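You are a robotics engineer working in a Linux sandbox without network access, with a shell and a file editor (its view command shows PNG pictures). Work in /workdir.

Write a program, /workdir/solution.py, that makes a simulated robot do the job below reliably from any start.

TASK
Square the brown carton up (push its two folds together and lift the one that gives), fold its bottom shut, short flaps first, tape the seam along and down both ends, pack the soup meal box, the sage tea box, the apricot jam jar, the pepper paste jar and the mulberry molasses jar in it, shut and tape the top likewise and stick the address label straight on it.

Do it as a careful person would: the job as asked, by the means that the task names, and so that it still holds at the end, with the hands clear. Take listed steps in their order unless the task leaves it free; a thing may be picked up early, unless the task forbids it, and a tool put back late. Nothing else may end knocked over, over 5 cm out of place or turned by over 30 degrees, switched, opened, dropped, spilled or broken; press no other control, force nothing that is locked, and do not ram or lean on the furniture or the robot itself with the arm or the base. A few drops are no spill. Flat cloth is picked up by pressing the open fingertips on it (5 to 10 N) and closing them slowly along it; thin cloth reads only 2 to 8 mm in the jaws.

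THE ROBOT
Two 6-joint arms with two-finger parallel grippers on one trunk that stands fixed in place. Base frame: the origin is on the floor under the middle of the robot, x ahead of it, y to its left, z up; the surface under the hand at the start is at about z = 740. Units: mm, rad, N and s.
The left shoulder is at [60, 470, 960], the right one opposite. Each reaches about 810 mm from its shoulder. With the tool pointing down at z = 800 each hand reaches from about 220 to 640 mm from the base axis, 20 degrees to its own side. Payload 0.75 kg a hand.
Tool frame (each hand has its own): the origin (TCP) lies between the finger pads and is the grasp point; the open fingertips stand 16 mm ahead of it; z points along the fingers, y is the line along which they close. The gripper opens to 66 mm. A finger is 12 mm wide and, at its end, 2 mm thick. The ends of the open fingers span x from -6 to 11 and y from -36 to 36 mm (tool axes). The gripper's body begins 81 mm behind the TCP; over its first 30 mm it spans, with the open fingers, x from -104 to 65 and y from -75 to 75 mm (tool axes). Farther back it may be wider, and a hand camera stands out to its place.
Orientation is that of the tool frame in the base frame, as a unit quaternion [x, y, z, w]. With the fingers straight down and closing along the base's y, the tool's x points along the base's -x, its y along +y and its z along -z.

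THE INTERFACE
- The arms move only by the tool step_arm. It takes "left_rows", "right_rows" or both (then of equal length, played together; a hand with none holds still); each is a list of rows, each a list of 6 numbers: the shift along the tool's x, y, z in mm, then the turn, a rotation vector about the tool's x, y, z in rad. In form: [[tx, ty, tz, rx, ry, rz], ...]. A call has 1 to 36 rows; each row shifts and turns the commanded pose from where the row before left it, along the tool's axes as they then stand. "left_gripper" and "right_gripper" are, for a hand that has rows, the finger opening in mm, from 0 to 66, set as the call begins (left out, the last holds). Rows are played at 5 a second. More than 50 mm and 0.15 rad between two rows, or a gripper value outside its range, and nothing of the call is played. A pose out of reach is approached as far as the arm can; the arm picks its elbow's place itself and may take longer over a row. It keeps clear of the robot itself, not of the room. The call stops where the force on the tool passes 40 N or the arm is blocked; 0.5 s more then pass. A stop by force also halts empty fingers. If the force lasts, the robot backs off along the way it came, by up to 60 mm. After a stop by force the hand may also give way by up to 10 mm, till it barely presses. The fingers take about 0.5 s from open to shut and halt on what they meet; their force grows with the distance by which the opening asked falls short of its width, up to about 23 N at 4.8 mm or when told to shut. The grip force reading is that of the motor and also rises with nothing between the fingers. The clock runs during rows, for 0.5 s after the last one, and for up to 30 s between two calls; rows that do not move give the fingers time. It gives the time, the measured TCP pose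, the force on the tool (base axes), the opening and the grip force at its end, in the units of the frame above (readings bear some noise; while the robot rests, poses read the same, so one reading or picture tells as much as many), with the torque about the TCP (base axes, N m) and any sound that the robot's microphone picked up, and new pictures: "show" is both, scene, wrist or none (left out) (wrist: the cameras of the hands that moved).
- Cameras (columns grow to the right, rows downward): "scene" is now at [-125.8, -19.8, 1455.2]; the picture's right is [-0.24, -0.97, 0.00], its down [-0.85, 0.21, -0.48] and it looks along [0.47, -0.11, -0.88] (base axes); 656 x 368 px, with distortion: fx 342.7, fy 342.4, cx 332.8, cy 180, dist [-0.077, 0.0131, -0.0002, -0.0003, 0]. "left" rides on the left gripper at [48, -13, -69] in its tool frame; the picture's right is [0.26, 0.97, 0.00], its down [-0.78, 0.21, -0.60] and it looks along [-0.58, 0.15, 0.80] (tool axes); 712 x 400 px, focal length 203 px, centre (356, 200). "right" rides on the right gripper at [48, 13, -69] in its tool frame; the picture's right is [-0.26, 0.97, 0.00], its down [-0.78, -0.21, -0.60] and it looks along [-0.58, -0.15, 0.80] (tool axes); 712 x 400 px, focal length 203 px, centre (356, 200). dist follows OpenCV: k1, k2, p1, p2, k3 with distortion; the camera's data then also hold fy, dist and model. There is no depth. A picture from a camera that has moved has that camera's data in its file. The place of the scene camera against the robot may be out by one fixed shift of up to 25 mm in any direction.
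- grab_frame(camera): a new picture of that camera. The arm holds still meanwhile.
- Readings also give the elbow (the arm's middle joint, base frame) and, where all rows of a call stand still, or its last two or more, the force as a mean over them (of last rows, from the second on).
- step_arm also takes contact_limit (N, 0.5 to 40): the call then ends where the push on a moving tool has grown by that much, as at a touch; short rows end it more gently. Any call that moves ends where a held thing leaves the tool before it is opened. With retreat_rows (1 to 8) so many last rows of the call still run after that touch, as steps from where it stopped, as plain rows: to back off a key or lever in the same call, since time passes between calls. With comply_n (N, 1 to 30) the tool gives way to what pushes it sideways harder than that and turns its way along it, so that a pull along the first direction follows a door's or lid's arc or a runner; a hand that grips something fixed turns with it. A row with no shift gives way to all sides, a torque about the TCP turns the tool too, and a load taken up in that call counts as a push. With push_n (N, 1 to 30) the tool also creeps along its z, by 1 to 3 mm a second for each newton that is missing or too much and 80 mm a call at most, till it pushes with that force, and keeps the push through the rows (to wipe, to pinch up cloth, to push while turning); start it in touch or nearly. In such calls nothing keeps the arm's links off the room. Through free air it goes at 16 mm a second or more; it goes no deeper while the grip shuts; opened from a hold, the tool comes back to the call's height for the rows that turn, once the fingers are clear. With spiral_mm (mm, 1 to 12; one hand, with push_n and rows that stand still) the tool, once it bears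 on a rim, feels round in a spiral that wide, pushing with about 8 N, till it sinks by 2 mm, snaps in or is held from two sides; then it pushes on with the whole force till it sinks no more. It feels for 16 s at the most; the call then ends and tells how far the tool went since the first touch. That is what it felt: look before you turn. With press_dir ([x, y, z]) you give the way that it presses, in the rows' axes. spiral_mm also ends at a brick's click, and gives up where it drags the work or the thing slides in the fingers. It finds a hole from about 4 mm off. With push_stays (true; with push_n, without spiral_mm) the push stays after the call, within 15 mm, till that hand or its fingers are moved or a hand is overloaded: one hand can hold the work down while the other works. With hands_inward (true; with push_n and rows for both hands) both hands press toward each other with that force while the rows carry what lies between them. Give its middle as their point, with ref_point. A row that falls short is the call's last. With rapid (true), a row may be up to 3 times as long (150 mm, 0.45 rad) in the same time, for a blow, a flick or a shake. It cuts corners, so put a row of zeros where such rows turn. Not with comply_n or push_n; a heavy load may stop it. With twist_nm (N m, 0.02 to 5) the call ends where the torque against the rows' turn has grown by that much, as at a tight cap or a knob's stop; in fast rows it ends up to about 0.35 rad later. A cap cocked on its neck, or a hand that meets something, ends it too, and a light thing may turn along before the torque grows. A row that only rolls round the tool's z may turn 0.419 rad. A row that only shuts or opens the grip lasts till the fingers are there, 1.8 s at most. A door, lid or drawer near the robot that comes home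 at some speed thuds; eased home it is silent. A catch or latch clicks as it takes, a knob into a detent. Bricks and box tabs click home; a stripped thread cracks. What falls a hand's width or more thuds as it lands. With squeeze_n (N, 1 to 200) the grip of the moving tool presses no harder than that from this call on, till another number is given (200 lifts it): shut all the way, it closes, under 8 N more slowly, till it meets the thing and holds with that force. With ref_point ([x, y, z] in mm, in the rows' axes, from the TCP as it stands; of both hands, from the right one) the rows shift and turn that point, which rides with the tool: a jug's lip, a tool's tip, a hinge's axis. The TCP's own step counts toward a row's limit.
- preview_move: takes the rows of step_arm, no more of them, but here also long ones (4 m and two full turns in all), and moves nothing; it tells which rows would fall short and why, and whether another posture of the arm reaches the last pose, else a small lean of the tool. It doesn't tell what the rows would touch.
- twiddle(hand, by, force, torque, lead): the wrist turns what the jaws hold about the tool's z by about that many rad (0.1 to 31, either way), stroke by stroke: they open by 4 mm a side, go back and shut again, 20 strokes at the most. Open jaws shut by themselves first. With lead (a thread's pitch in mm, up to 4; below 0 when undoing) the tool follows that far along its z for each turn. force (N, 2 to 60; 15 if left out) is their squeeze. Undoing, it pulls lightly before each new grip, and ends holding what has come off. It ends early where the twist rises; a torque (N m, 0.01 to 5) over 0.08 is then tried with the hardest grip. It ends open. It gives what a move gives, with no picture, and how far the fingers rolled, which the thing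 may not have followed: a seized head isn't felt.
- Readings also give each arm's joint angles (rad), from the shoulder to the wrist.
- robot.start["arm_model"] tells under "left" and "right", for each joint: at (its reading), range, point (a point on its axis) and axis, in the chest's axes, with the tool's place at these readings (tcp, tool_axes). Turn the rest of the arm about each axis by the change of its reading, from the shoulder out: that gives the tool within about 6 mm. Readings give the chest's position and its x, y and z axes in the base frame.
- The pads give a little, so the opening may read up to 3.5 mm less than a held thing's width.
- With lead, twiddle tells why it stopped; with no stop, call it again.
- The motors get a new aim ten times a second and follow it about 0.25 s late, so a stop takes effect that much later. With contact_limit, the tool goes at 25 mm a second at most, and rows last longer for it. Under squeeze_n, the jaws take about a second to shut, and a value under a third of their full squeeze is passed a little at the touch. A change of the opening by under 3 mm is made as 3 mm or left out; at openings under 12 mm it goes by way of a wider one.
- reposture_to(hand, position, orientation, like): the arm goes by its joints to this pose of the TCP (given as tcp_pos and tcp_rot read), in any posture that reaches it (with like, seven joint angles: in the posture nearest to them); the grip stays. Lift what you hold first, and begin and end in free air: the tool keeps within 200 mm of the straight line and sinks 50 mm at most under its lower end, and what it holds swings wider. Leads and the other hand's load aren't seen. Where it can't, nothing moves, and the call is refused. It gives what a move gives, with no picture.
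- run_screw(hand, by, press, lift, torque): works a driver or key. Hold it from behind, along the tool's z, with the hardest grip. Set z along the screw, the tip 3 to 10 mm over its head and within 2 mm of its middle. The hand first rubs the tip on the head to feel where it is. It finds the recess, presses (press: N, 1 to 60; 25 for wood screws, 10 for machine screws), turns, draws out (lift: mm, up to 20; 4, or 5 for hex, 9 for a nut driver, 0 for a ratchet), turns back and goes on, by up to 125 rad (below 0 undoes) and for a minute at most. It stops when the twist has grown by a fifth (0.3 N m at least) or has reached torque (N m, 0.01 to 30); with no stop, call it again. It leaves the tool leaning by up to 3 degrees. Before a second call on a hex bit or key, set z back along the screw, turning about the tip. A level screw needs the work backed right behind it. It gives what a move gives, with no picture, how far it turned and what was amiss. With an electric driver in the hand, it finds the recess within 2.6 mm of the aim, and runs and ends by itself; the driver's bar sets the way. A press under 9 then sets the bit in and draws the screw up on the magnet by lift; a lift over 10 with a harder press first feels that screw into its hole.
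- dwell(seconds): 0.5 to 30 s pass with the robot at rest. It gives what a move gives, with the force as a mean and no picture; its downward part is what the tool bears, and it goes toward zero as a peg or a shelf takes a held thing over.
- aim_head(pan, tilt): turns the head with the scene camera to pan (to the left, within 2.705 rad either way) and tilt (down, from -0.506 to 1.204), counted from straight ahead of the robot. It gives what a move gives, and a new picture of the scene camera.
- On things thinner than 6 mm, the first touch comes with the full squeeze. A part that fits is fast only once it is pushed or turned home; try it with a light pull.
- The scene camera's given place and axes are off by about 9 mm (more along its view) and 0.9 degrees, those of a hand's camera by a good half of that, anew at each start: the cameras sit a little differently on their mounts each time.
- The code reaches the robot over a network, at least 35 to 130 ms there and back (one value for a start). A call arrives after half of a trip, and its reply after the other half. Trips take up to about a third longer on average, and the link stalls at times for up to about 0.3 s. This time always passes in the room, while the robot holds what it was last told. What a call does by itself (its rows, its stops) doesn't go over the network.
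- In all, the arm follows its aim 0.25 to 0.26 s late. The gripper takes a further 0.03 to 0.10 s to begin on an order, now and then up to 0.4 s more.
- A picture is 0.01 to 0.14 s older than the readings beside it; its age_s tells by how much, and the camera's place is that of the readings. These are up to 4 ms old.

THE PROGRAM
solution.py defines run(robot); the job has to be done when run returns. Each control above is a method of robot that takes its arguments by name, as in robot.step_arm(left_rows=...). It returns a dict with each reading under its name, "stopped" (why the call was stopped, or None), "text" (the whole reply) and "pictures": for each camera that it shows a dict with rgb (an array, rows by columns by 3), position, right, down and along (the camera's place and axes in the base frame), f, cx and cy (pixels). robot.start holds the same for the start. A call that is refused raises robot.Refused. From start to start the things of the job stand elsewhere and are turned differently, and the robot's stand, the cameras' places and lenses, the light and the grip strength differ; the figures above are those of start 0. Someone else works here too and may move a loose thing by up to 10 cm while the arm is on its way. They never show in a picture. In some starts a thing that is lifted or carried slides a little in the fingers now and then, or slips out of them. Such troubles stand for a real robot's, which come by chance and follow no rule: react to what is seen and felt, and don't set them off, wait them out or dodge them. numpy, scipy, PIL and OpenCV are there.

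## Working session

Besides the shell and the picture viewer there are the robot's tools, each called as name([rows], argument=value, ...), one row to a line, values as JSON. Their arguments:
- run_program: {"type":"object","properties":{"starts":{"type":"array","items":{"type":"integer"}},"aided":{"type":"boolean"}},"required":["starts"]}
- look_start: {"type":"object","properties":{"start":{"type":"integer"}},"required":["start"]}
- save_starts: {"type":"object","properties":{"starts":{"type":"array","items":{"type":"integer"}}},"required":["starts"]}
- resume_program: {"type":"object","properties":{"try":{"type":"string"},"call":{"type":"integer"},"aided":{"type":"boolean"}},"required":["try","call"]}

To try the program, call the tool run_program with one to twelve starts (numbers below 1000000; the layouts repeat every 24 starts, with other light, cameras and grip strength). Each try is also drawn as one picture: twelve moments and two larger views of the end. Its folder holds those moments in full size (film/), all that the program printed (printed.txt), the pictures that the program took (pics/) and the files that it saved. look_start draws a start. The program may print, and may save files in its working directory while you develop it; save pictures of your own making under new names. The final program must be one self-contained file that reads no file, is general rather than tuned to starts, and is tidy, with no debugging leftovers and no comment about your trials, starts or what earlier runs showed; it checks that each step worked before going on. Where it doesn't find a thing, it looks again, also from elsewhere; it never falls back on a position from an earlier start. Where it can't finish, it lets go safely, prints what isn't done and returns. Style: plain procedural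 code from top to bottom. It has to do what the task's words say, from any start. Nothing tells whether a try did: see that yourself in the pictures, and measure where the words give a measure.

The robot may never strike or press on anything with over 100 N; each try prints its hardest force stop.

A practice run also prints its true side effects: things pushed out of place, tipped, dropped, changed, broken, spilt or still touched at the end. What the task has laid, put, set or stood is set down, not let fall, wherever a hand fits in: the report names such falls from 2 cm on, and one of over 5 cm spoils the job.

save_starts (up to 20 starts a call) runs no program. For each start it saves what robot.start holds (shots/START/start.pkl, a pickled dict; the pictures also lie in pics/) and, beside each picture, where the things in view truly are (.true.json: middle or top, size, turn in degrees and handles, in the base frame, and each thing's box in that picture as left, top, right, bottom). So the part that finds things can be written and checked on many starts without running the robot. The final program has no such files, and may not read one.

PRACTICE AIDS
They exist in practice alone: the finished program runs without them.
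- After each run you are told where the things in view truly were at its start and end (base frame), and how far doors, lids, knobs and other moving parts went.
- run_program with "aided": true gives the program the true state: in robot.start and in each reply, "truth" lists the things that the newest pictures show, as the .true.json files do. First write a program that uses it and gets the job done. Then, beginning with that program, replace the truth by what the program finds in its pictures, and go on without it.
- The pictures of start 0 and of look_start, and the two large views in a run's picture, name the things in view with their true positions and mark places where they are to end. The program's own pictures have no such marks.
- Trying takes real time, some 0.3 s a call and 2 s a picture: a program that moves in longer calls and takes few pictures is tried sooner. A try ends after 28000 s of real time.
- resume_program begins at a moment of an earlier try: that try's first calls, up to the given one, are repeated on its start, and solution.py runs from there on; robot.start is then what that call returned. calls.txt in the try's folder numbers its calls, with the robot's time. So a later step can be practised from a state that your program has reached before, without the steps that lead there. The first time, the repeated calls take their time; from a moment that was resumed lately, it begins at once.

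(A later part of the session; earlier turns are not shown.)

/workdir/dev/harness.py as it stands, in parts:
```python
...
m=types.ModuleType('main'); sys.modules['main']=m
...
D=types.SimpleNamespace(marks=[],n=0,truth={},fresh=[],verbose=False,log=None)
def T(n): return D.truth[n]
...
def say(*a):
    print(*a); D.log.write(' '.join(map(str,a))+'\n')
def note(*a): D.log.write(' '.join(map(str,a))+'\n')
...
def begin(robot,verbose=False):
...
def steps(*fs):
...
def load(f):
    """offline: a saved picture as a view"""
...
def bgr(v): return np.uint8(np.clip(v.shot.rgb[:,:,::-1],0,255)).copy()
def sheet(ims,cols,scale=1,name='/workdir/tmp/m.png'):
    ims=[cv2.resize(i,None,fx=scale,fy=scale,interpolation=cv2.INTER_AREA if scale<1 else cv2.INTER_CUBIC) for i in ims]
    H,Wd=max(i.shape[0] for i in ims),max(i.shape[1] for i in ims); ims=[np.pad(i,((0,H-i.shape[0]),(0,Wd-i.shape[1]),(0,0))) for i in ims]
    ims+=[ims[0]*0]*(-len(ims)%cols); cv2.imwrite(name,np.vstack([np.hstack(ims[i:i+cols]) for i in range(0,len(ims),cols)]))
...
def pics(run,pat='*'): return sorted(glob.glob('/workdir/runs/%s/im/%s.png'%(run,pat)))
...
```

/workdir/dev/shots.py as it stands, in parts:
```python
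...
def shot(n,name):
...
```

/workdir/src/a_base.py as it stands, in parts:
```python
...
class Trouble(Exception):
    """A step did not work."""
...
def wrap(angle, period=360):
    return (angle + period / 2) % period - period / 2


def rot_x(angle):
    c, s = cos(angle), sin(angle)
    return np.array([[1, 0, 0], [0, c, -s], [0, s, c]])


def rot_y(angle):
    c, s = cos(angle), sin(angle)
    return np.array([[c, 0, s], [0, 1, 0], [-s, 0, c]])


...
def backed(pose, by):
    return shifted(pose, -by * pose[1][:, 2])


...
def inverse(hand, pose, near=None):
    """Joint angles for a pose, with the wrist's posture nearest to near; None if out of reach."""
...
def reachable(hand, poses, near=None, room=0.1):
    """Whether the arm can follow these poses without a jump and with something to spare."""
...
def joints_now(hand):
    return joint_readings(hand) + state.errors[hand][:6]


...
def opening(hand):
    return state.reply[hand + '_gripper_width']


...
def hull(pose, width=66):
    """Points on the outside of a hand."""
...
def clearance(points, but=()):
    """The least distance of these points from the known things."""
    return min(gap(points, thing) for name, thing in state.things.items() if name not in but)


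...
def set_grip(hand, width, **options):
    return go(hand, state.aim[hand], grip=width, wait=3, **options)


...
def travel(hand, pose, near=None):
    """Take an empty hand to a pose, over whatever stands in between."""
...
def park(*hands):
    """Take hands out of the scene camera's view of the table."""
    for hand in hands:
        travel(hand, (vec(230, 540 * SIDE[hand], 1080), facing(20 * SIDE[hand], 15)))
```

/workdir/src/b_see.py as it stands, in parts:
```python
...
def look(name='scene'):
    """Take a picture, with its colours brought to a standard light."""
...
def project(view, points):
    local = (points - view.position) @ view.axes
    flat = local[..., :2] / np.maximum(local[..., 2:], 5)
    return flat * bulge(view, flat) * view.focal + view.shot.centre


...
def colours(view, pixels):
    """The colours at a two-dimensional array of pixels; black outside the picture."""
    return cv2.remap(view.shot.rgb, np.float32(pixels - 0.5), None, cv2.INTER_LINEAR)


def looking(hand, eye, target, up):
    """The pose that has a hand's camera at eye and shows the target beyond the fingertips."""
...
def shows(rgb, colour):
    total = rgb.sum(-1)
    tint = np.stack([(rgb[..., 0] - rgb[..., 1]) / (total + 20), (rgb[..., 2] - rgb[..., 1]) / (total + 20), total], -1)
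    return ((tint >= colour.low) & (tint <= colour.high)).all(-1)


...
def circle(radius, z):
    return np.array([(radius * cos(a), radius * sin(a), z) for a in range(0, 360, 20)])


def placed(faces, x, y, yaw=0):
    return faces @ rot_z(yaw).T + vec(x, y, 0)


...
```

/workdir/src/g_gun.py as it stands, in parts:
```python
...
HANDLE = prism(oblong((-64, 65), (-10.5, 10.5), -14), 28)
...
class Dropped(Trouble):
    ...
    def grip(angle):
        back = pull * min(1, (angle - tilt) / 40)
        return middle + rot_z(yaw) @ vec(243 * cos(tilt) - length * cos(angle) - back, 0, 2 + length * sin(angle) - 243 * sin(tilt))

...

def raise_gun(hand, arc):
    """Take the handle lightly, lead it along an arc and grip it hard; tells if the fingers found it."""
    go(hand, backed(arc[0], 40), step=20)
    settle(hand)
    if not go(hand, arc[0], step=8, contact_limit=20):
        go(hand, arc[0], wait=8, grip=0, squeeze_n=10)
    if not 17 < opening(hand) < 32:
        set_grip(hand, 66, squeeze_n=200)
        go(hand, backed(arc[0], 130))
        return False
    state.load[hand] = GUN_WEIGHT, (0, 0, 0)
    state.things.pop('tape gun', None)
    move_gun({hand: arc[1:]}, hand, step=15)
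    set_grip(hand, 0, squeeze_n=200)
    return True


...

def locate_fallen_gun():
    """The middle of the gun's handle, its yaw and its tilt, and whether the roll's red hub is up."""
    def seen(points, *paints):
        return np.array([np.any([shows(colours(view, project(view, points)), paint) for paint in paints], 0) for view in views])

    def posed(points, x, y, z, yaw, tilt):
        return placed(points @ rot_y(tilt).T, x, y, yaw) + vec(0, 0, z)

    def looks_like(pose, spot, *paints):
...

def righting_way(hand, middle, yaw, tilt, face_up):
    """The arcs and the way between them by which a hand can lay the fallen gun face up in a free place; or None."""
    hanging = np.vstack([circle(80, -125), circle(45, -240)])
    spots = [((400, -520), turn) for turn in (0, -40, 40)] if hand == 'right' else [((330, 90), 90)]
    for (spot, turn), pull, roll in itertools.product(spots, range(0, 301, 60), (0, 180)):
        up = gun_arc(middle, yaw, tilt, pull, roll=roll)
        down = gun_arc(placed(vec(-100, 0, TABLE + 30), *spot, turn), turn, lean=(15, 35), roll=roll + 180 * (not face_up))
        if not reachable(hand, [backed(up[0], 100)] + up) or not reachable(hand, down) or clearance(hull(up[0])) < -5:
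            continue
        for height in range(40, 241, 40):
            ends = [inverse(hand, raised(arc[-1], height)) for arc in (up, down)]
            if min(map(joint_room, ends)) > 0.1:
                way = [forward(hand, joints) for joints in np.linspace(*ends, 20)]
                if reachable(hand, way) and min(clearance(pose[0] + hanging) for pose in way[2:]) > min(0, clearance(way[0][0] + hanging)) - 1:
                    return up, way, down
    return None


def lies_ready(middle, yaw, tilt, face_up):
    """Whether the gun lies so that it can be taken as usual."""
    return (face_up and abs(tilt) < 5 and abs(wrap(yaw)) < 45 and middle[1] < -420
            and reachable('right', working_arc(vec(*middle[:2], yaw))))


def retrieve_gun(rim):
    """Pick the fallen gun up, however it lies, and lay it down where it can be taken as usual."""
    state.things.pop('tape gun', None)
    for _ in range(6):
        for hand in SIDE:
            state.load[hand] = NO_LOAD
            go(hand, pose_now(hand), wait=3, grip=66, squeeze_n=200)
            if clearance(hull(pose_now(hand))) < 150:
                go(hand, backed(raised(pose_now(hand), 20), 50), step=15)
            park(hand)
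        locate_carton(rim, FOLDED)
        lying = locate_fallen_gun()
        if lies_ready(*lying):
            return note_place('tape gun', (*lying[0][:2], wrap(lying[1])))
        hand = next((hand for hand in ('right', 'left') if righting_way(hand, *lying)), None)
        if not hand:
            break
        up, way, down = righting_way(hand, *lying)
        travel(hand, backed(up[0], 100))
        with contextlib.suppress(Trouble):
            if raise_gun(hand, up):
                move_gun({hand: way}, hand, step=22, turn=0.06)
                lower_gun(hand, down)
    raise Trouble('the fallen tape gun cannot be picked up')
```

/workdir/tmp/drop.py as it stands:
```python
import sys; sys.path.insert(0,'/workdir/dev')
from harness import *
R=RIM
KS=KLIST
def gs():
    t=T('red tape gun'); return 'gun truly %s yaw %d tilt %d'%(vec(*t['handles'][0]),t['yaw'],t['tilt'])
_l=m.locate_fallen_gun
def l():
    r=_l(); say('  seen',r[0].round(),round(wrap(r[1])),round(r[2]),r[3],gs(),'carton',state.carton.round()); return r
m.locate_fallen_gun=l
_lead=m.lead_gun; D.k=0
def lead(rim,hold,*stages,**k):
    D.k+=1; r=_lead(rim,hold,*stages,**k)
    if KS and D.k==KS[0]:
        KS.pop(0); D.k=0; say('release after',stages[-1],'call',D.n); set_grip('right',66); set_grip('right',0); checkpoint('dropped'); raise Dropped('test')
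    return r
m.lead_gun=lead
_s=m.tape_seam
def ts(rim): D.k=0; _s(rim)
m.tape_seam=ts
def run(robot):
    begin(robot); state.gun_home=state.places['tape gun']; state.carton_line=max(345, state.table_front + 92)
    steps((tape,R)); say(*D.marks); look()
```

View /workdir/runs/157_start49/film.png

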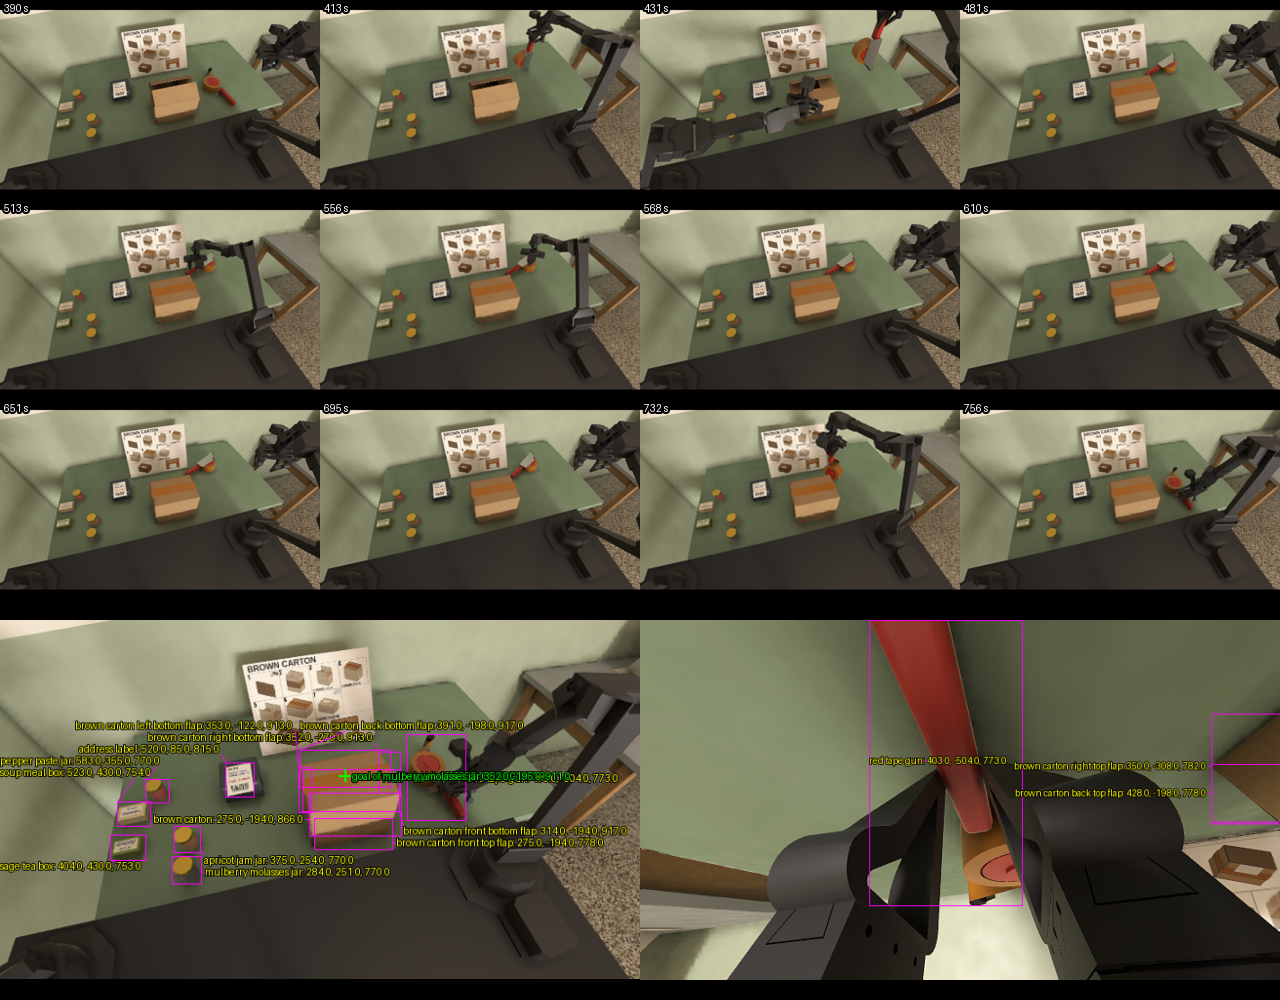

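```bash
cd /workdir; ./lg 157 dropped | cut -c1-150 | grep -v "look =>\|share" | head -70
```

```text
== dropped: call 241
#242 retrieve_gun l[279 -160 940] F[0 -3 -3] w66 lag [-1 -1 2]
#243 retrieve_gun l[249 -136 992] F[1 -11 -1] w66 lag [0 0 1]
#245 retrieve_gun r[346 -438 1127] F[0 -1 -4] w66 lag [-1 1 1]
#246 retrieve_gun r[333 -468 1184] F[-3 2 -4] w66 heard: snap lag [-1 0 0]
 carton [350. -197. -1.] skew 0 [53. 88. 53. 88.] cerr [-1.6 -1.9 0.4] => C[275, -194, 866] y-91 t90 bB90 fB90 rB90
 seen [585. -432. 783.] -10 45 False gun truly [605. -420. 761.] yaw -70 tilt 176 carton [350. -197. -1.]
#265 raise_gun r[591 -432 821] F[2 0 2] w66 lag [0 1 1]
#266 raise_gun r[594 -431 792] F[-4 0 14] w65 lag [3 2 12]
#267 raise_gun r[596 -422 792] F[0 2 14] w34 lag [5 11 13]
#269 raise_gun r[592 -430 908] F[1 0 -3] w66 lag [1 3 -2]
#270 retrieve_gun l[228 540 1079] F[3 -1 3] w66 lag [0 0 0]
#272 retrieve_gun r[594 -430 908] F[-10 0 0] w66 lag [1 0 -2]
#273 retrieve_gun r[593 -430 977] F[-11 -1 -3] w66 lag [0 -1 0]
 carton [351. -197. -1.] skew 0 [53. 88. 54. 88.] cerr [-1.5 -1.9 0.3] => C[275, -194, 866] y-91 t90 bB90 fB90 rB90
 seen [577. -531. 829.] -34 37 False gun truly [612. -421. 761.] yaw -69 tilt 176 carton [351. -197. -1.]
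#292 raise_gun r[583 -534 866] F[2 0 1] w66 lag [0 0 -1]
#293 raise_gun r[582 -534 825] F[0 0 2] w66 lag [0 0 -1]
#294 raise_gun r[580 -534 821] F[0 0 2] w0 lag [-2 1 -5]
#296 raise_gun r[583 -534 956] F[1 0 -2] w66 lag [0 0 0]
#297 retrieve_gun l[227 542 1080] F[2 1 3] w66 lag [-1 1 1]
#299 retrieve_gun r[583 -535 960] F[4 0 -2] w66 lag [0 -1 3]
#300 retrieve_gun r[583 -535 1030] F[-13 1 -4] w66 lag [0 -1 0]
 carton [351. -197. -1.] skew 0 [53. 88. 54. 88.] cerr [-1.5 -1.9 0.4] => C[275, -194, 866] y-91 t90 bB90 fB90 rB90
 seen [576. -531. 824.] -34 42 False gun truly [612. -421. 761.] yaw -69 tilt 176 carton [351. -197. -1.]
#319 raise_gun r[580 -534 861] F[0 -1 3] w66 lag [0 1 0]
#320 raise_gun r[581 -534 821] F[1 -1 2] w66 lag [0 1 0]
#321 raise_gun r[578 -534 817] F[2 -1 1] w0 lag [-2 1 -4]
#323 raise_gun r[581 -533 950] F[1 1 -2] w66 lag [1 1 -1]
#324 retrieve_gun l[227 540 1080] F[2 -1 4] w66 lag [-1 0 0]
#326 retrieve_gun r[582 -533 952] F[-2 0 -2] w66 lag [0 0 1]
#327 retrieve_gun r[581 -532 1021] F[-12 2 -3] w66 lag [-1 0 -1]
 carton [350. -197. -1.] skew 0 [53. 88. 55. 88.] cerr [-1.6 -1.8 0.3] => C[275, -194, 866] y-91 t90 bB90 fB90 rB90
 seen [574. -531. 825.] -33 42 False gun truly [612. -421. 761.] yaw -69 tilt 176 carton [350. -197. -1.]
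#346 raise_gun r[579 -533 861] F[1 -1 2] w66 lag [0 1 -1]
#347 raise_gun r[579 -533 821] F[2 1 2] w66 lag [0 2 0]
#348 raise_gun r[577 -534 817] F[-2 1 1] w0 lag [-3 1 -4]
#350 raise_gun r[580 -534 954] F[1 0 -3] w66 lag [1 1 3]
#351 retrieve_gun l[227 540 1080] F[3 -1 2] w66 lag [-1 0 0]
#353 retrieve_gun r[581 -534 957] F[2 0 -3] w66 lag [1 -1 2]
#354 retrieve_gun r[581 -534 1027] F[-12 2 -3] w66 lag [1 0 0]
 carton [350. -197. -1.] skew 0 [53. 88. 54. 88.] cerr [-1.6 -1.8 0.3] => C[275, -194, 866] y-91 t90 bB90 fB90 rB90
 seen [579. -532. 813.] -31 46 False gun truly [612. -421. 761.] yaw -69 tilt 176 carton [350. -197. -1.]
#373 raise_gun r[583 -534 848] F[2 0 2] w66 lag [-1 1 -1]
#374 raise_gun r[585 -534 812] F[1 0 8] w66 lag [1 1 2]
#375 raise_gun r[586 -526 810] F[2 2 8] w0 lag [2 9 1]
#377 raise_gun r[585 -531 939] F[1 -1 -3] w66 lag [1 4 0]
#378 retrieve_gun l[227 540 1080] F[1 2 3] w66 lag [-1 0 1]
#380 retrieve_gun r[586 -532 941] F[-1 0 -2] w66 lag [1 -1 2]
#381 retrieve_gun r[587 -533 1011] F[-12 0 -4] w66 lag [1 -1 -1]
 carton [351. -197. -0.] skew 0 [53. 88. 52. 88.] cerr [-1.1 -2.3 0.7] => C[275, -194, 866] y-91 t90 bB90 fB90 rB90
 seen [587. -446. 758.] -56 0 False gun truly [587. -441. 761.] yaw -58 tilt 176 carton [351. -197. -0.]
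#400 raise_gun r[593 -453 801] F[1 -1 2] w66 lag [1 0 1]
#401 raise_gun r[591 -452 759] F[1 0 2] w66 lag [-1 1 -1]
#402 raise_gun r[589 -452 757] F[-8 0 3] w23 lag [-3 1 -3]
#403 move_gun r[516 -343 984] F[-10 -3 -6] w22
#404 move_gun r[567 -418 992] F[-12 -2 -7] w22 lag [0 -2 -2]
#406 move_gun r[568 -508 1041] F[10 -2 -2] w22
#407 move_gun r[562 -521 1043] F[10 -1 -2] w22 lag [-1 -1 -3]
#408 move_gun r[561 -521 1037] F[2 1 -3] w22 lag [-2 -1 -4]
#409 move_gun r[314 -522 824] F[1 0 3] w22
#410 move_gun r[321 -524 787] F[0 1 2] w22 STOP 5 (right hand): the force on the tool passed its limit lag [0 0 0]
FAILED tape Trouble('the fallen tape gun cannot be picked up') [('tape', 141), ('retrieve_gun', 204)]
== failed: call 410 => C[275, -194, 866] y-91 t90 bB90 fB90 lB90 rB90
dropped 241 failed 410 => C[275, -194, 866] y-91 t90 bB90 fB90 lB90 rB90
```

```bash
cd /workdir; grep -n "fallen \[" runs/157*/log.txt; ls runs/157*/im | grep png | sed -n 14,22p | tr '\n' ' '; cat > tmp/q.py <<'E'
import sys; sys.path.insert(0,'/workdir/dev')
from harness import *
ims=[]
for f in [f for f in pics('157*') if 276<=int(os.path.basename(f)[:3])<=290][1:]:
    v=load(f); im=bgr(v); im[shows(v.shot.rgb,RED)]=(255,0,255); im[shows(v.shot.rgb,TAPE)]=(255,255,0); ims.append(im); print(f)
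sheet(ims,2,0.8)
E
python3 tmp/q.py
```

```text
93:      fallen [66, 965, 109] [ 585. -432.  783.  350.   45.] share 0.47 hub 0.00
132:      fallen [257, 1006] [ 577. -531.  829.  326.   37.] share 0.35 hub 0.00
171:      fallen [244, 1008] [ 576. -531.  824.  326.   42.] share 0.39 hub 0.00
210:      fallen [244, 1001] [ 574. -531.  825.  327.   42.] share 0.43 hub 0.00
249:      fallen [250, 1009] [ 579. -532.  813.  329.   46.] share 0.36 hub 0.00
288:      fallen [33, 795, 78] [ 587. -446.  758.  304.    0.] share 0.81 hub 0.00
275s.png 276s.png 279r.png 282r.png 285r.png 289l.png 302s.png 303s.png 306r.png /workdir/runs/157_start49/im/279r.png
/workdir/runs/157_start49/im/282r.png
/workdir/runs/157_start49/im/285r.png
/workdir/runs/157_start49/im/289l.png
```

View /workdir/tmp/m.png

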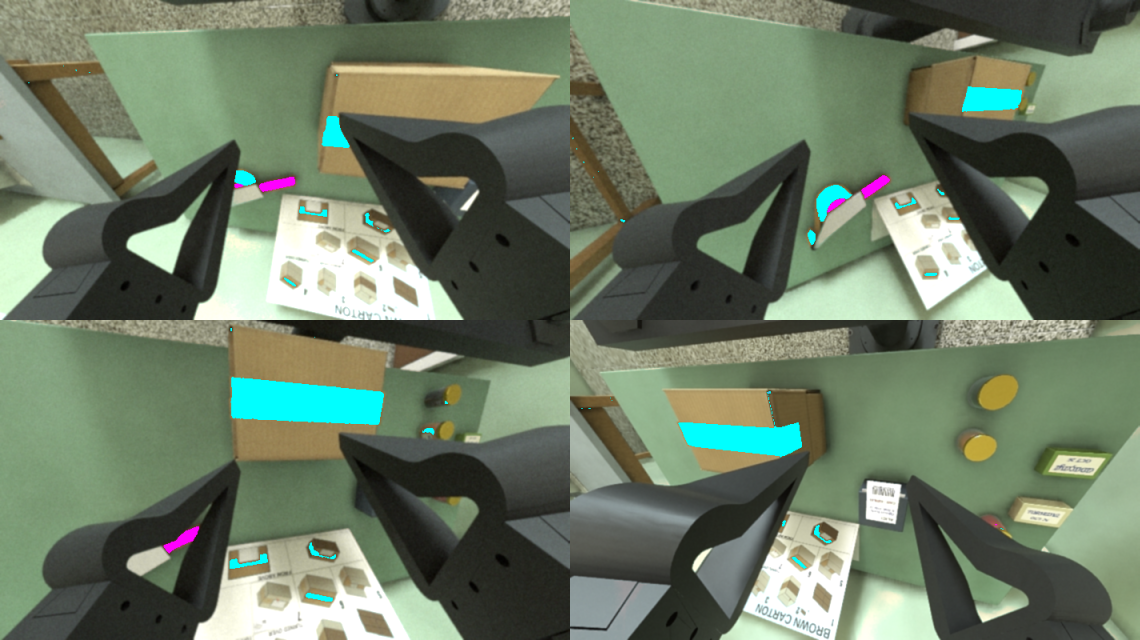

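```bash
cd /workdir; python3 - <<'E'
p='src/g_gun.py'; s=open(p).read()
a=s.index('def locate_fallen_gun'); b=s.index('def righting_way')
s=s[:a]+'''def views_round_carton():
    views = [look()]
    for hand, stands in (('right', ((250, -330, -400), (340, -660, -480), (560, -520, -430), (400, -300, -200))),
                         ('left', ((290, 110, 0), (480, 150, -50)))):
        for x, y, target in stands:
            travel(hand, looking(hand, vec(x, y, 1140), vec(x / 2 + 280, target, TABLE), vec(1, 0, 0)))
            views.append(look(hand))
        park(hand)
    return views


def locate_fallen_gun(views):
    """The middle of the gun's handle, its yaw and its tilt, and whether the roll's red hub is up."""
    def posed(points, x, y, z, yaw, tilt):
        return placed(points @ rot_y(tilt).T, x, y, yaw) + vec(0, 0, z)

    def backing(votes, points):
        return ndimage.map_coordinates(votes, ((points + middles[:, None] - cells[0, 0, 0]) / 7).T, order=0).mean(0)

    def scores(yaw, tilt, side):
        return (backing(red, posed(np.linspace((-58, 0, 0), (58, 0, 0), 9), 0, 0, 0, yaw, tilt))
                + 0.5 * backing(roll, posed(circle(40, 0) + vec(126, 24.5 * side, 0), 0, 0, 0, yaw, tilt))
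                - abs(tilt) / 100 - (middles[:, 2] - TABLE) / 300)

    # Each view votes on each cell of the room: for the handle, for the roll, or for empty space.
    cells = np.stack(np.mgrid[130:760:7, -850:380:7, TABLE + 5:TABLE + 290:7], -1)
    red, roll = np.zeros((2, *cells.shape[:3]))
    for view in views:
        rgb = colours(view, project(view, cells.reshape(-1, cells.shape[2], 3))).reshape(cells.shape)
        empty = shows(rgb, GREEN) | shows(rgb, PAPER)
        red += shows(rgb, RED) - 1.5 * empty
        roll += (shows(rgb, RED) | shows(rgb, TAPE)) - 1.5 * empty
    middles = cells[red > 1.9]
    if len(middles) < 20:
        raise Trouble('the tape gun is nowhere to be seen')
    yaw, tilt, side = max(itertools.product(range(0, 360, 10), range(-50, 51, 10), (1, -1)), key=lambda a: scores(*a).max())
    pose, share = fit(lambda f: [(view, posed(HANDLE, *f), RED) for view in views],
                      (*middles[scores(yaw, tilt, side).argmax()], yaw, tilt), (10, 10, 10, 8, 8), (6, 4, 3))
    hub = posed(circle(14, 25)[None] + vec(126, 25, 0), *pose)
    hub = np.sort([shows(colours(view, project(view, hub)), RED).mean() for view in views])[-3:].mean()
    note('      fallen', len(middles), yaw, tilt, side, pose.round(), 'share %.2f hub %.2f' % (share, hub))
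    return pose[:3], wrap(pose[3]), pose[4], hub > 0.6


'''+s[b:]
s=s.replace("lying = locate_fallen_gun()","lying = locate_fallen_gun(views_round_carton())").replace("abs(wrap(yaw)) < 45","abs(yaw) < 45").replace("wrap(lying[1])","lying[1]")
s=s.replace("vec(-100, 0, TABLE + 30)","vec(-100, 0, TABLE + 45)")
open(p,'w').write(s)
E
sed -i 's/def l():/def l(v):/; s/r=_l();/r=_l(v);/' tmp/drop.py
cat > tmp/lf.py <<'E'
import sys; sys.path.insert(0,'/workdir/dev')
from harness import *
m.note=lambda *a:print(*a)
for r in sorted(sum((glob.glob('/workdir/runs/%s_*'%a) for a in sys.argv[1:]),[])):
    L=open(r+'/log.txt').read().split('\n'); fs=[]
    for l in L:
        if l.startswith('#') and ('locate_fallen_gun.look' in l or 'views_round_carton.look' in l): fs+=glob.glob(r+'/im/%03d?.png'%int(l.split()[0][1:]))
        if l.startswith('      fallen'):
            views=[load(f) for f in fs]; fs=[]; t0=time.time()
            o=locate_fallen_gun(views); t=T('red tape gun')
            print(r[-11:],len(views),o[0].round(),round(o[1]),round(o[2]),o[3],'| true',vec(*t['handles'][0]),t['yaw'],t['tilt'],'%.0fs'%(time.time()-t0))
E
python3 tmp/lf.py 154 155 156 157
python3 - <<'E'
import sys; sys.path.insert(0,'/workdir/dev')
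from harness import *
state.errors={h:np.zeros(12) for h in SIDE}
for hand, stands in (('right', ((250, -330, -400), (340, -660, -480), (560, -520, -430), (400, -300, -200))),('left', ((290, 110, 0), (480, 150, -50)))):
    for x,y,t in stands:
        p=looking(hand, vec(x, y, 1140), vec(x / 2 + 280, t, TABLE), vec(1, 0, 0)); j=inverse(hand,p); print(hand,x,y,reachable(hand,[p]),None if j is None else j.round(2),hull(p)[:,2].min().round(), hull(p)[:,0].max().round())
E
```

```text
      fallen 380 20 20 1 [ 585. -363.  768.   28.   11.] share 0.61 hub 0.00
155_start49 5 [ 585. -363.  768.] 28 11 False | true [ 596. -364.  761.] -147.0 176 2s
      fallen 416 50 20 1 [ 518. -250.  758.   52.   15.] share 0.42 hub 0.00
156_start49 5 [ 518. -250.  758.] 52 15 False | true [ 520. -251.  761.] -124.0 176 2s
      fallen 1886 0 0 1 [ 291. -524.  769.   -4.    0.] share 0.79 hub 1.00
156_start49 5 [ 291. -524.  769.] -4 0 True | true [ 289. -520.  769.] -4.0 0 4s
      fallen 644 70 20 1 [ 546. -135.  761.   81.    6.] share 0.54 hub 0.00
156_start49 5 [ 546. -135.  761.] 81 6 False | true [ 549. -130.  761.] -98.0 176 2s
      fallen 1074 280 0 -1 [ 606. -424.  755.  295.    2.] share 0.84 hub 0.00
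157_start49 5 [ 606. -424.  755.] -65 2 False | true [ 605. -420.  761.] -70.0 176 2s
      fallen 1125 280 0 -1 [ 613. -425.  755.  296.    2.] share 0.82 hub 0.00
157_start49 5 [ 613. -425.  755.] -64 2 False | true [ 612. -421.  761.] -69.0 176 2s
      fallen 1111 280 0 -1 [ 613. -425.  755.  296.    2.] share 0.82 hub 0.00
157_start49 5 [ 613. -425.  755.] -64 2 False | true [ 612. -421.  761.] -69.0 176 2s
      fallen 1094 280 0 -1 [ 613. -425.  755.  296.    2.] share 0.83 hub 0.00
157_start49 5 [ 613. -425.  755.] -64 2 False | true [ 612. -421.  761.] -69.0 176 3s
      fallen 1123 280 0 -1 [ 613. -426.  755.  297.    3.] share 0.81 hub 0.00
157_start49 5 [ 613. -426.  755.] -63 3 False | true [ 612. -421.  761.] -69.0 176 3s
      fallen 844 290 0 -1 [ 591. -448.  755.  303.   -1.] share 0.78 hub 0.00
157_start49 5 [ 591. -448.  755.] -57 -1 False | true [ 587. -441.  761.] -58.0 176 2s
right 250 -330 True [ 0.6 -0.2  1.8 -0.1  1.7  0.3] 1048.0 406.0
right 340 -660 True [-0.6  0.2  1.3  0.3  2.  -0.8] 1040.0 501.0
right 560 -520 False None 1032.0 724.0
right 400 -300 True [0.3 0.3 1.2 0.3 1.8 0.1] 1038.0 562.0
left 290 110 True [0.8 0.3 1.2 0.2 1.5 0.6] 1044.0 448.0
left 480 150 False None 1035.0 644.0
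```

```bash
cd /workdir; python3 - <<'E'
p='src/g_gun.py'; s=open(p).read()
s=s.replace("""        empty = shows(rgb, GREEN) | shows(rgb, PAPER)
        red += shows(rgb, RED) - 1.5 * empty
        roll += (shows(rgb, RED) | shows(rgb, TAPE)) - 1.5 * empty
""","""        red += shows(rgb, RED) - 1.5 * (shows(rgb, GREEN) | shows(rgb, PAPER))
        roll += (shows(rgb, RED) | shows(rgb, TAPE)) - 1.0 * shows(rgb, GREEN)
""").replace("/ 7).T, order=0)","/ 7).T, order=0, cval=-5)").replace("circle(40, 0) + vec(126, 24.5 * side, 0)","circle(30, 0) + vec(126, 24.5 * side, 0)")
open(p,'w').write(s)
E
python3 tmp/lf.py 155 156 157 | grep -v "^   "
python3 - <<'E'
import sys; sys.path.insert(0,'/workdir/dev')
from harness import *
state.errors={h:np.zeros(12) for h in SIDE}
for hand, stands in (('right', ((560, -520, -430),(600,-500,-400))),('left', ((480, 150, -50),(540,150,0)))):
    for x,y,t in stands:
      for up in ((-1,0,0),(0,1,0),(0,-1,0)):
        p=looking(hand, vec(x, y, 1140), vec(x / 2 + 280, t, TABLE), vec(*up)); j=inverse(hand,p); print(hand,x,y,up,reachable(hand,[p]),None if j is None else j.round(2),hull(p)[:,2].min().round(), hull(p)[:,0].max().round())
E
grep -n "def views_from_elsewhere" -A22 src/c_survey.py
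```

```text
155_start49 5 [ 606. -354.  762.] -146 -3 False | true [ 596. -364.  761.] -147.0 176 2s
156_start49 5 [ 519. -251.  760.] -127 -16 False | true [ 520. -251.  761.] -124.0 176 2s
156_start49 5 [ 291. -524.  769.] -4 0 True | true [ 289. -520.  769.] -4.0 0 4s
156_start49 5 [ 549. -118.  759.] -96 -1 False | true [ 549. -130.  761.] -98.0 176 3s
157_start49 5 [ 606. -424.  755.] -65 2 False | true [ 605. -420.  761.] -70.0 176 3s
157_start49 5 [ 613. -425.  755.] -64 2 False | true [ 612. -421.  761.] -69.0 176 3s
157_start49 5 [ 613. -425.  756.] -64 2 False | true [ 612. -421.  761.] -69.0 176 3s
157_start49 5 [ 613. -425.  755.] -64 2 False | true [ 612. -421.  761.] -69.0 176 3s
157_start49 5 [ 612. -425.  756.] -63 3 False | true [ 612. -421.  761.] -69.0 176 3s
157_start49 5 [ 590. -447.  756.] -56 -1 False | true [ 587. -441.  761.] -58.0 176 3s
right 560 -520 (-1, 0, 0) True [-0.2  0.2  1.4  0.3  1.2  2.7] 1038.0 579.0
right 560 -520 (0, 1, 0) True [ 0.1  0.6  0.8 -0.2  1.8 -1.8] 1045.0 638.0
right 560 -520 (0, -1, 0) True [-0.3  0.7  0.7  0.6  1.9  1.2] 1033.0 638.0
right 600 -500 (-1, 0, 0) True [-0.1  0.3  1.2  0.3  1.3  2.8] 1038.0 620.0
right 600 -500 (0, 1, 0) False None 1044.0 680.0
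right 600 -500 (0, -1, 0) False None 1035.0 678.0
left 480 150 (-1, 0, 0) True [ 0.7  0.2  1.4 -0.   0.8 -2.5] 1037.0 498.0
left 480 150 (0, 1, 0) True [0.4 0.3 1.3 0.8 1.1 1.4] 1033.0 561.0
left 480 150 (0, -1, 0) False None 1054.0 556.0
left 540 150 (-1, 0, 0) True [ 0.6  0.4  1.1  0.   1.1 -2.7] 1037.0 559.0
left 540 150 (0, 1, 0) True [0.4 0.6 0.9 0.7 1.4 1.6] 1033.0 619.0
left 540 150 (0, -1, 0) False None 1052.0 618.0
119:def views_from_elsewhere():
120-    """A picture from the head, and then more from other places for as long as they are asked for."""
121-    yield look()
122-    for pan, tilt in ((0.1, 0.9), (-0.55, 0.9), (-0.25, 0.93)):
123-        call('aim_head', pan=pan, tilt=tilt)
124-        yield look()
125-    for hand, y in (('left', 250), ('left', 20), ('right', -450)):
126-        travel(hand, looking(hand, vec(340, y + 60 * SIDE[hand], 1060), vec(460, y, TABLE), vec(1, 0, 0)))
127-        view = look(hand)
128-        park(hand)
129-        yield view
130-
131-
132-def find_anywhere(name, finder):
133-    """Look from one place after another till a thing is found."""
134-    for view in views_from_elsewhere():
135-        place = finder(view)
136-        if place is not None:
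137-            note_place(name, place)
138-            return place
139-    raise Trouble(f'the {name} is nowhere to be seen')
140-
141-
```

```bash
cd /workdir; python3 - <<'E'
p='src/g_gun.py'; s=open(p).read()
s=s.replace("('left', ((290, 110, 0), (480, 150, -50)))","('left', ((290, 110, 0), (500, 150, -50)))").replace("vec(x / 2 + 280, target, TABLE), vec(1, 0, 0))","vec(x / 2 + 260, target, TABLE), vec(450 - x, 0, 0))")
s=s.replace("(340, -660, -480), (560, -520, -430), (400, -300, -200)","(400, -300, -200), (340, -660, -480), (560, -520, -430)")
s=s.replace("face_up and abs(tilt) < 5 and abs(yaw) < 45 and middle[1] < -420","face_up and abs(tilt) < 10 and abs(yaw) < 45 and middle[1] < -420")
open(p,'w').write(s)
E
./mkdrop 7
```

```text
(no output)
```

resume_program(try="153_start49", call=207, aided=true)

```text
start 49: the program ran to its end; ended at 774 s after 235 calls; force stops 0; side effects: none; picture: runs/158_start49/film.png
truly, at the start (base frame, mm): brown carton middle [395.0, -125.0, 742.0], turned -90.0 degrees; soup meal box middle [389.0, 46.0, 754.0], turned 100.0 degrees; brown carton inside top [350.0, -125.0, 818.0], turned -90.0 degrees; sage tea box middle [405.0, 160.0, 753.0], turned -90.0 degrees; apricot jam jar middle [375.0, 254.0, 770.0], turned 74.0 degrees; pepper paste jar middle [564.0, -27.0, 770.0], turned -94.0 degrees; mulberry molasses jar middle [284.0, 251.0, 770.0], turned -175.0 degrees; address label middle [520.0, 85.0, 815.0], turned -90.0 degrees; brown carton left bottom flap middle [310.0, -90.0, 748.0], turned to 0.0 degrees (shut 90.0, open 0.0); brown carton front bottom flap middle [306.0, -125.0, 742.0], turned to 0.0 degrees (shut 90.0, open 0.0); brown carton left wall middle [395.0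, -90.0, 748.0], turned to 2.0 degrees (shut 90.0, open 0.0); label feeder middle [546.0, 85.0, 777.0], turned -90.0 degrees; brown carton back bottom flap middle [306.0, -275.0, 751.0], turned to 0.0 degrees (shut 90.0, open 0.0); brown carton back wall middle [395.0, -275.0, 751.0], turned to 178.0 degrees (shut 90.0, open 0.0); brown carton left top flap middle [480.0, -90.0, 748.0], turned to 0.0 degrees (shut 90.0, open 0.0); brown carton front top flap middle [484.0, -125.0, 742.0], turned to 0.0 degrees (shut 90.0, open 0.0)
truly, at the end (base frame, mm): brown carton middle [274.0, -73.0, 866.0], turned -101.0 degrees; soup meal box middle [523.0, 430.0, 754.0], turned 0.0 degrees; brown carton inside top [349.0, -88.0, 911.0], turned -101.0 degrees; sage tea box middle [404.0, 430.0, 753.0], turned 180.0 degrees; apricot jam jar middle [375.0, 254.0, 770.0], turned 74.0 degrees; pepper paste jar middle [583.0, 355.0, 770.0], turned 147.0 degrees; mulberry molasses jar middle [284.0, 251.0, 770.0], turned -175.0 degrees; address label middle [520.0, 85.0, 815.0], turned -90.0 degrees; red tape gun middle [408.0, -350.0, 789.0], turned 128.0 degrees; brown carton right wall middle [327.0, -198.0, 866.0], turned to 89.8 degrees (shut 90.0, open 0.0); brown carton right bottom flap middle [335.0, -160.0, 913.0], turned to 90.2 degrees (shut 90.0, open 0.0); brown carton back wall middle [425.0, -103.0, 866.0], turned to 90.2 degrees (shut 90.0, open 0.0); brown carton back bottom flap middle [387.0, -96.0, 917.0], turned to 90.4 degrees (shut 90.0, open 0.0); brown carton back top flap middle [424.0, -103.0, 778.0], turned to 0.8 degrees (shut 90.0, open 0.0); brown carton front bottom flap middle [311.0, -80.0, 917.0], turned to 90.4 degrees (shut 90.0, open 0.0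); leaflet middle [769.0, -200.0, 873.0], turned -90.0 degrees
truly, parts that move: brown carton left bottom flap turns from 90 (shut) to 0 (open) degrees: 0 at the start, 0 to 90.5 on the way, 90.1 at the end; brown carton front bottom flap turns from 90 (shut) to 0 (open) degrees: 0 at the start, 0 to 90.4 on the way, 90.4 at the end; brown carton left wall turns from 90 (shut) to 0 (open) degrees: 2 at the start, 2 to 89.9 on the way, 89.8 at the end; brown carton back bottom flap turns from 90 (shut) to 0 (open) degrees: 0 at the start, 0 to 90.4 on the way, 90.4 at the end; brown carton back wall turns from 90 (shut) to 0 (open) degrees: 178 at the start, 90.1 to 178 on the way, 90.2 at the end; brown carton left top flap turns from 90 (shut) to 0 (open) degrees: 0 at the start, 0 to 0 on the way, 0 at the end; brown carton front top flap turns from 90 (shut) to 0 (open) degrees: 0 at the start, -1.5 to 0 on the way, -0.2 at the end; brown carton right wall turns from 90 (shut) to 0 (open) degrees: 88.3 at the start, 88.3 to 89.9 on the way, 89.8 at the end
release after (104, 15, 44, -7, 6, (1.5, -7)) call 239
  seen [ 459. -424.  774.] 120 -23 False gun truly [ 461. -429.  772.] yaw 125 tilt 90 carton [345. -89. -10.]
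  seen [ 463. -419.  774.] 122 -23 False gun truly [ 467. -425.  772.] yaw 128 tilt 90 carton [345. -89. -10.]
  seen [ 462. -419.  775.] 138 -24 False gun truly [ 470. -422.  772.] yaw 130 tilt 90 carton [345. -89. -10.]
  seen [ 459. -422.  775.] 136 -25 False gun truly [ 467. -424.  772.] yaw 128 tilt 90 carton [345. -89. -10.]
  seen [ 461. -421.  774.] 121 -23 False gun truly [ 463. -426.  772.] yaw 127 tilt 90 carton [345. -89. -10.]
  seen [ 460. -420.  774.] 136 -24 False gun truly [ 468. -423.  772.] yaw 129 tilt 90 carton [345. -89. -10.]
FAILED tape Trouble('the fallen tape gun cannot be picked up') [('tape', 141), ('retrieve_gun', 215)]
dropped 241 failed 440
```

View /workdir/runs/158_start49/film.png

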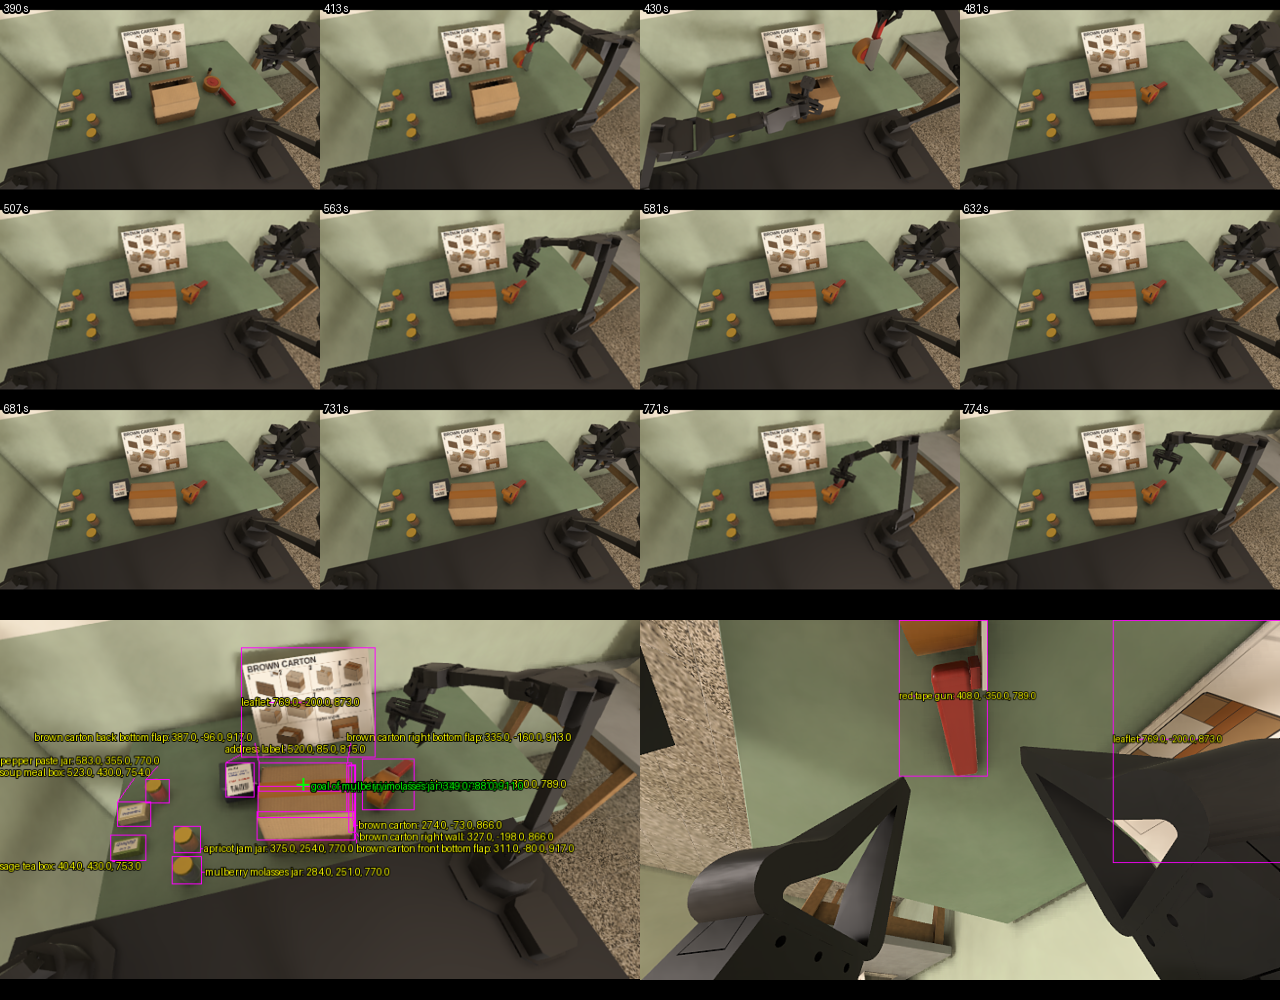

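```bash
cd /workdir; ./lg 158 dropped | cut -c1-150 | grep -v "look =>\|share" | head -20; grep fallen runs/158*/log.txt | head -3
```

```text
== dropped: call 241
#242 retrieve_gun l[280 -160 940] F[0 2 -3] w66 lag [0 -1 3]
#243 retrieve_gun l[250 -136 993] F[2 -12 -1] w66 lag [0 0 1]
#245 retrieve_gun r[346 -438 1125] F[2 -1 -2] w66 lag [-1 0 1]
#246 retrieve_gun r[333 -469 1180] F[-3 2 -5] w66 lag [-1 -1 -3]
 carton [345. -89. -10.] skew -1 [51. 88. 55. 88.] cerr [-3.8 -0.9 0.7] => C[274, -73, 866] y-101 t90 rB91
 seen [459. -424. 774.] 120 -23 False gun truly [461. -429. 772.] yaw 125 tilt 90 carton [345. -89. -10.]
#271 raise_gun r[455 -417 819] F[2 0 3] w66 lag [0 1 1]
#272 raise_gun r[454 -417 778] F[1 1 3] w66 lag [-1 1 0]
#273 raise_gun r[455 -417 777] F[1 0 2] w36 lag [-1 1 -1]
#275 raise_gun r[457 -417 906] F[0 0 -3] w66 lag [1 1 -2]
#276 retrieve_gun l[227 540 1080] F[3 0 4] w66 lag [-1 0 1]
#278 retrieve_gun r[458 -417 904] F[-6 0 0] w66 lag [1 0 -2]
#279 retrieve_gun r[458 -417 974] F[0 0 -2] w66 lag [0 -1 -1]
 carton [345. -89. -10.] skew -1 [51. 88. 56. 88.] cerr [-3.7 -0.7 0.6] => C[274, -73, 866] y-101 t90 rB90
 seen [463. -419. 774.] 122 -23 False gun truly [467. -425. 772.] yaw 128 tilt 90 carton [345. -89. -10.]
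#304 raise_gun r[460 -412 818] F[2 0 3] w66 lag [0 1 -1]
#305 raise_gun r[458 -412 778] F[1 -1 2] w66 lag [-1 1 -1]
#306 raise_gun r[456 -412 776] F[0 0 3] w36 lag [-4 1 -3]
#308 raise_gun r[459 -412 909] F[0 0 -2] w66 lag [0 1 0]
      fallen 852 120 -30 1 [ 459. -424.  774.  120.  -23.] share 0.42 hub 0.00
      fallen 822 120 -30 1 [ 463. -419.  774.  122.  -23.] share 0.39 hub 0.00
      fallen 795 140 -20 -1 [ 462. -419.  775.  138.  -24.] share 0.39 hub 0.19
```

```bash
cd /workdir; python3 - <<'E'
p='src/g_gun.py'; s=open(p).read()
s=s.replace("""    if not 17 < opening(hand) < 32:
        set_grip(hand, 66, squeeze_n=200)
        go(hand, backed(arc[0], 130))
        return False
""","""    if not 17 < opening(hand) < 29:
        if 29 <= opening(hand) < 45:
            tip_gun_over(hand, arc[0])
        set_grip(hand, 66, squeeze_n=200)
        go(hand, backed(state.aim[hand], 130))
        return False
""")
s=s.replace('''def raise_gun(''','''def tip_gun_over(hand, grip):
    """Lean a gun that stands on the rim of its roll till it will settle on its side."""
    leaned = [(grip[0] + 25 * side * grip[1][:, 1], grip[1] @ rot_x(42 * side)) for side in (1, -1)]
    leaned = [pose for pose in leaned if reachable(hand, [grip, pose, backed(pose, 130)], joints_now(hand))]
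    go(hand, max(leaned, key=lambda pose: clearance(hull(pose)), default=grip), step=5, turn=0.06)


def raise_gun(''')
open(p,'w').write(s)
E
cat > solution.py <<'E'
import sys; sys.path.insert(0,'/workdir/dev')
from harness import *
R=BOTTOM_RIM
def gs():
    t=T('red tape gun'); return 'gun truly %s yaw %d tilt %d'%(vec(*t['handles'][0]),t['yaw'],t['tilt'])
_l=m.locate_fallen_gun
def l(v):
    r=_l(v); say('  seen',r[0].round(),round(wrap(r[1])),round(r[2]),r[3],gs(),'carton',state.carton.round()); return r
m.locate_fallen_gun=l
def run(robot):
    begin(robot)
    steps((retrieve_gun,R),(tape,R)); say(*D.marks); look()
E
```

```text
(no output)
```

resume_program(try="158_start49", call=241, aided=true)

```text
start 49: the program ran to its end; ended at 757 s after 146 calls; force stops 0; side effects: none; picture: runs/159_start49/film.png
truly, at the start (base frame, mm): brown carton middle [395.0, -125.0, 742.0], turned -90.0 degrees; soup meal box middle [389.0, 46.0, 754.0], turned 100.0 degrees; brown carton inside top [350.0, -125.0, 818.0], turned -90.0 degrees; sage tea box middle [405.0, 160.0, 753.0], turned -90.0 degrees; apricot jam jar middle [375.0, 254.0, 770.0], turned 74.0 degrees; pepper paste jar middle [564.0, -27.0, 770.0], turned -94.0 degrees; mulberry molasses jar middle [284.0, 251.0, 770.0], turned -175.0 degrees; address label middle [520.0, 85.0, 815.0], turned -90.0 degrees; brown carton left bottom flap middle [310.0, -90.0, 748.0], turned to 0.0 degrees (shut 90.0, open 0.0); brown carton front bottom flap middle [306.0, -125.0, 742.0], turned to 0.0 degrees (shut 90.0, open 0.0); brown carton left wall middle [395.0, -90.0, 748.0], turned to 2.0 degrees (shut 90.0, open 0.0); label feeder middle [546.0, 85.0, 777.0], turned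 -90.0 degrees; brown carton back bottom flap middle [306.0, -275.0, 751.0], turned to 0.0 degrees (shut 90.0, open 0.0); brown carton back wall middle [395.0, -275.0, 751.0], turned to 178.0 degrees (shut 90.0, open 0.0); brown carton left top flap middle [480.0, -90.0, 748.0], turned to 0.0 degrees (shut 90.0, open 0.0); brown carton front top flap middle [484.0, -125.0, 742.0], turned to 0.0 degrees (shut 90.0, open 0.0)
truly, at the end (base frame, mm): brown carton middle [283.0, -184.0, 866.0], turned -90.0 degrees; soup meal box middle [523.0, 430.0, 754.0], turned 0.0 degrees; brown carton inside top [360.0, -183.0, 911.0], turned -90.0 degrees; sage tea box middle [404.0, 430.0, 753.0], turned 180.0 degrees; apricot jam jar middle [375.0, 254.0, 770.0], turned 74.0 degrees; pepper paste jar middle [583.0, 355.0, 770.0], turned 147.0 degrees; mulberry molasses jar middle [284.0, 251.0, 770.0], turned -175.0 degrees; address label middle [520.0, 85.0, 815.0], turned -90.0 degrees; brown carton right wall middle [361.0, -295.0, 866.0], turned to 89.8 degrees (shut 90.0, open 0.0); brown carton right bottom flap middle [361.0, -257.0, 913.0], turned to 90.0 degrees (shut 90.0, open 0.0); red tape gun middle [425.0, -505.0, 769.0], turned 10.0 degrees; brown carton front bottom flap middle [321.0, -183.0, 917.0], turned to 90.3 degrees (shut 90.0, open 0.0); brown carton right top flap middle [361.0, -295.0, 782.0], turned to 0.0 degrees (shut 90.0, open 0.0); brown carton back bottom flap middle [399.0, -183.0, 917.0], turned to 90.3 degrees (shut 90.0, open 0.0)
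truly, parts that move: brown carton left bottom flap turns from 90 (shut) to 0 (open) degrees: 0 at the start, 0 to 90.1 on the way, 90 at the end; brown carton front bottom flap turns from 90 (shut) to 0 (open) degrees: 0 at the start, 0 to 90.4 on the way, 90.3 at the end; brown carton left wall turns from 90 (shut) to 0 (open) degrees: 2 at the start, 2 to 89.9 on the way, 89.8 at the end; brown carton back bottom flap turns from 90 (shut) to 0 (open) degrees: 0 at the start, 0 to 90.4 on the way, 90.3 at the end; brown carton back wall turns from 90 (shut) to 0 (open) degrees: 178 at the start, 90.1 to 178 on the way, 90.2 at the end; brown carton left top flap turns from 90 (shut) to 0 (open) degrees: 0 at the start, 0 to 0 on the way, -0 at the end; brown carton front top flap turns from 90 (shut) to 0 (open) degrees: 0 at the start, -1.5 to 0.1 on the way, -0.8 at the end; brown carton right wall turns from 90 (shut) to 0 (open) degrees: 88.3 at the start, 88.3 to 89.9 on the way, 89.8 at the end
  seen [ 324. -389.  768.] 123 -2 True gun truly [ 330. -389.  769.] yaw 123 tilt 0 carton [ 350. -118.  -11.]
  seen [ 307. -532.  769.] 1 0 True gun truly [ 305. -527.  769.] yaw 1 tilt 0 carton [ 362. -117.   -7.]
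retrieve_gun 310 tape 386
```

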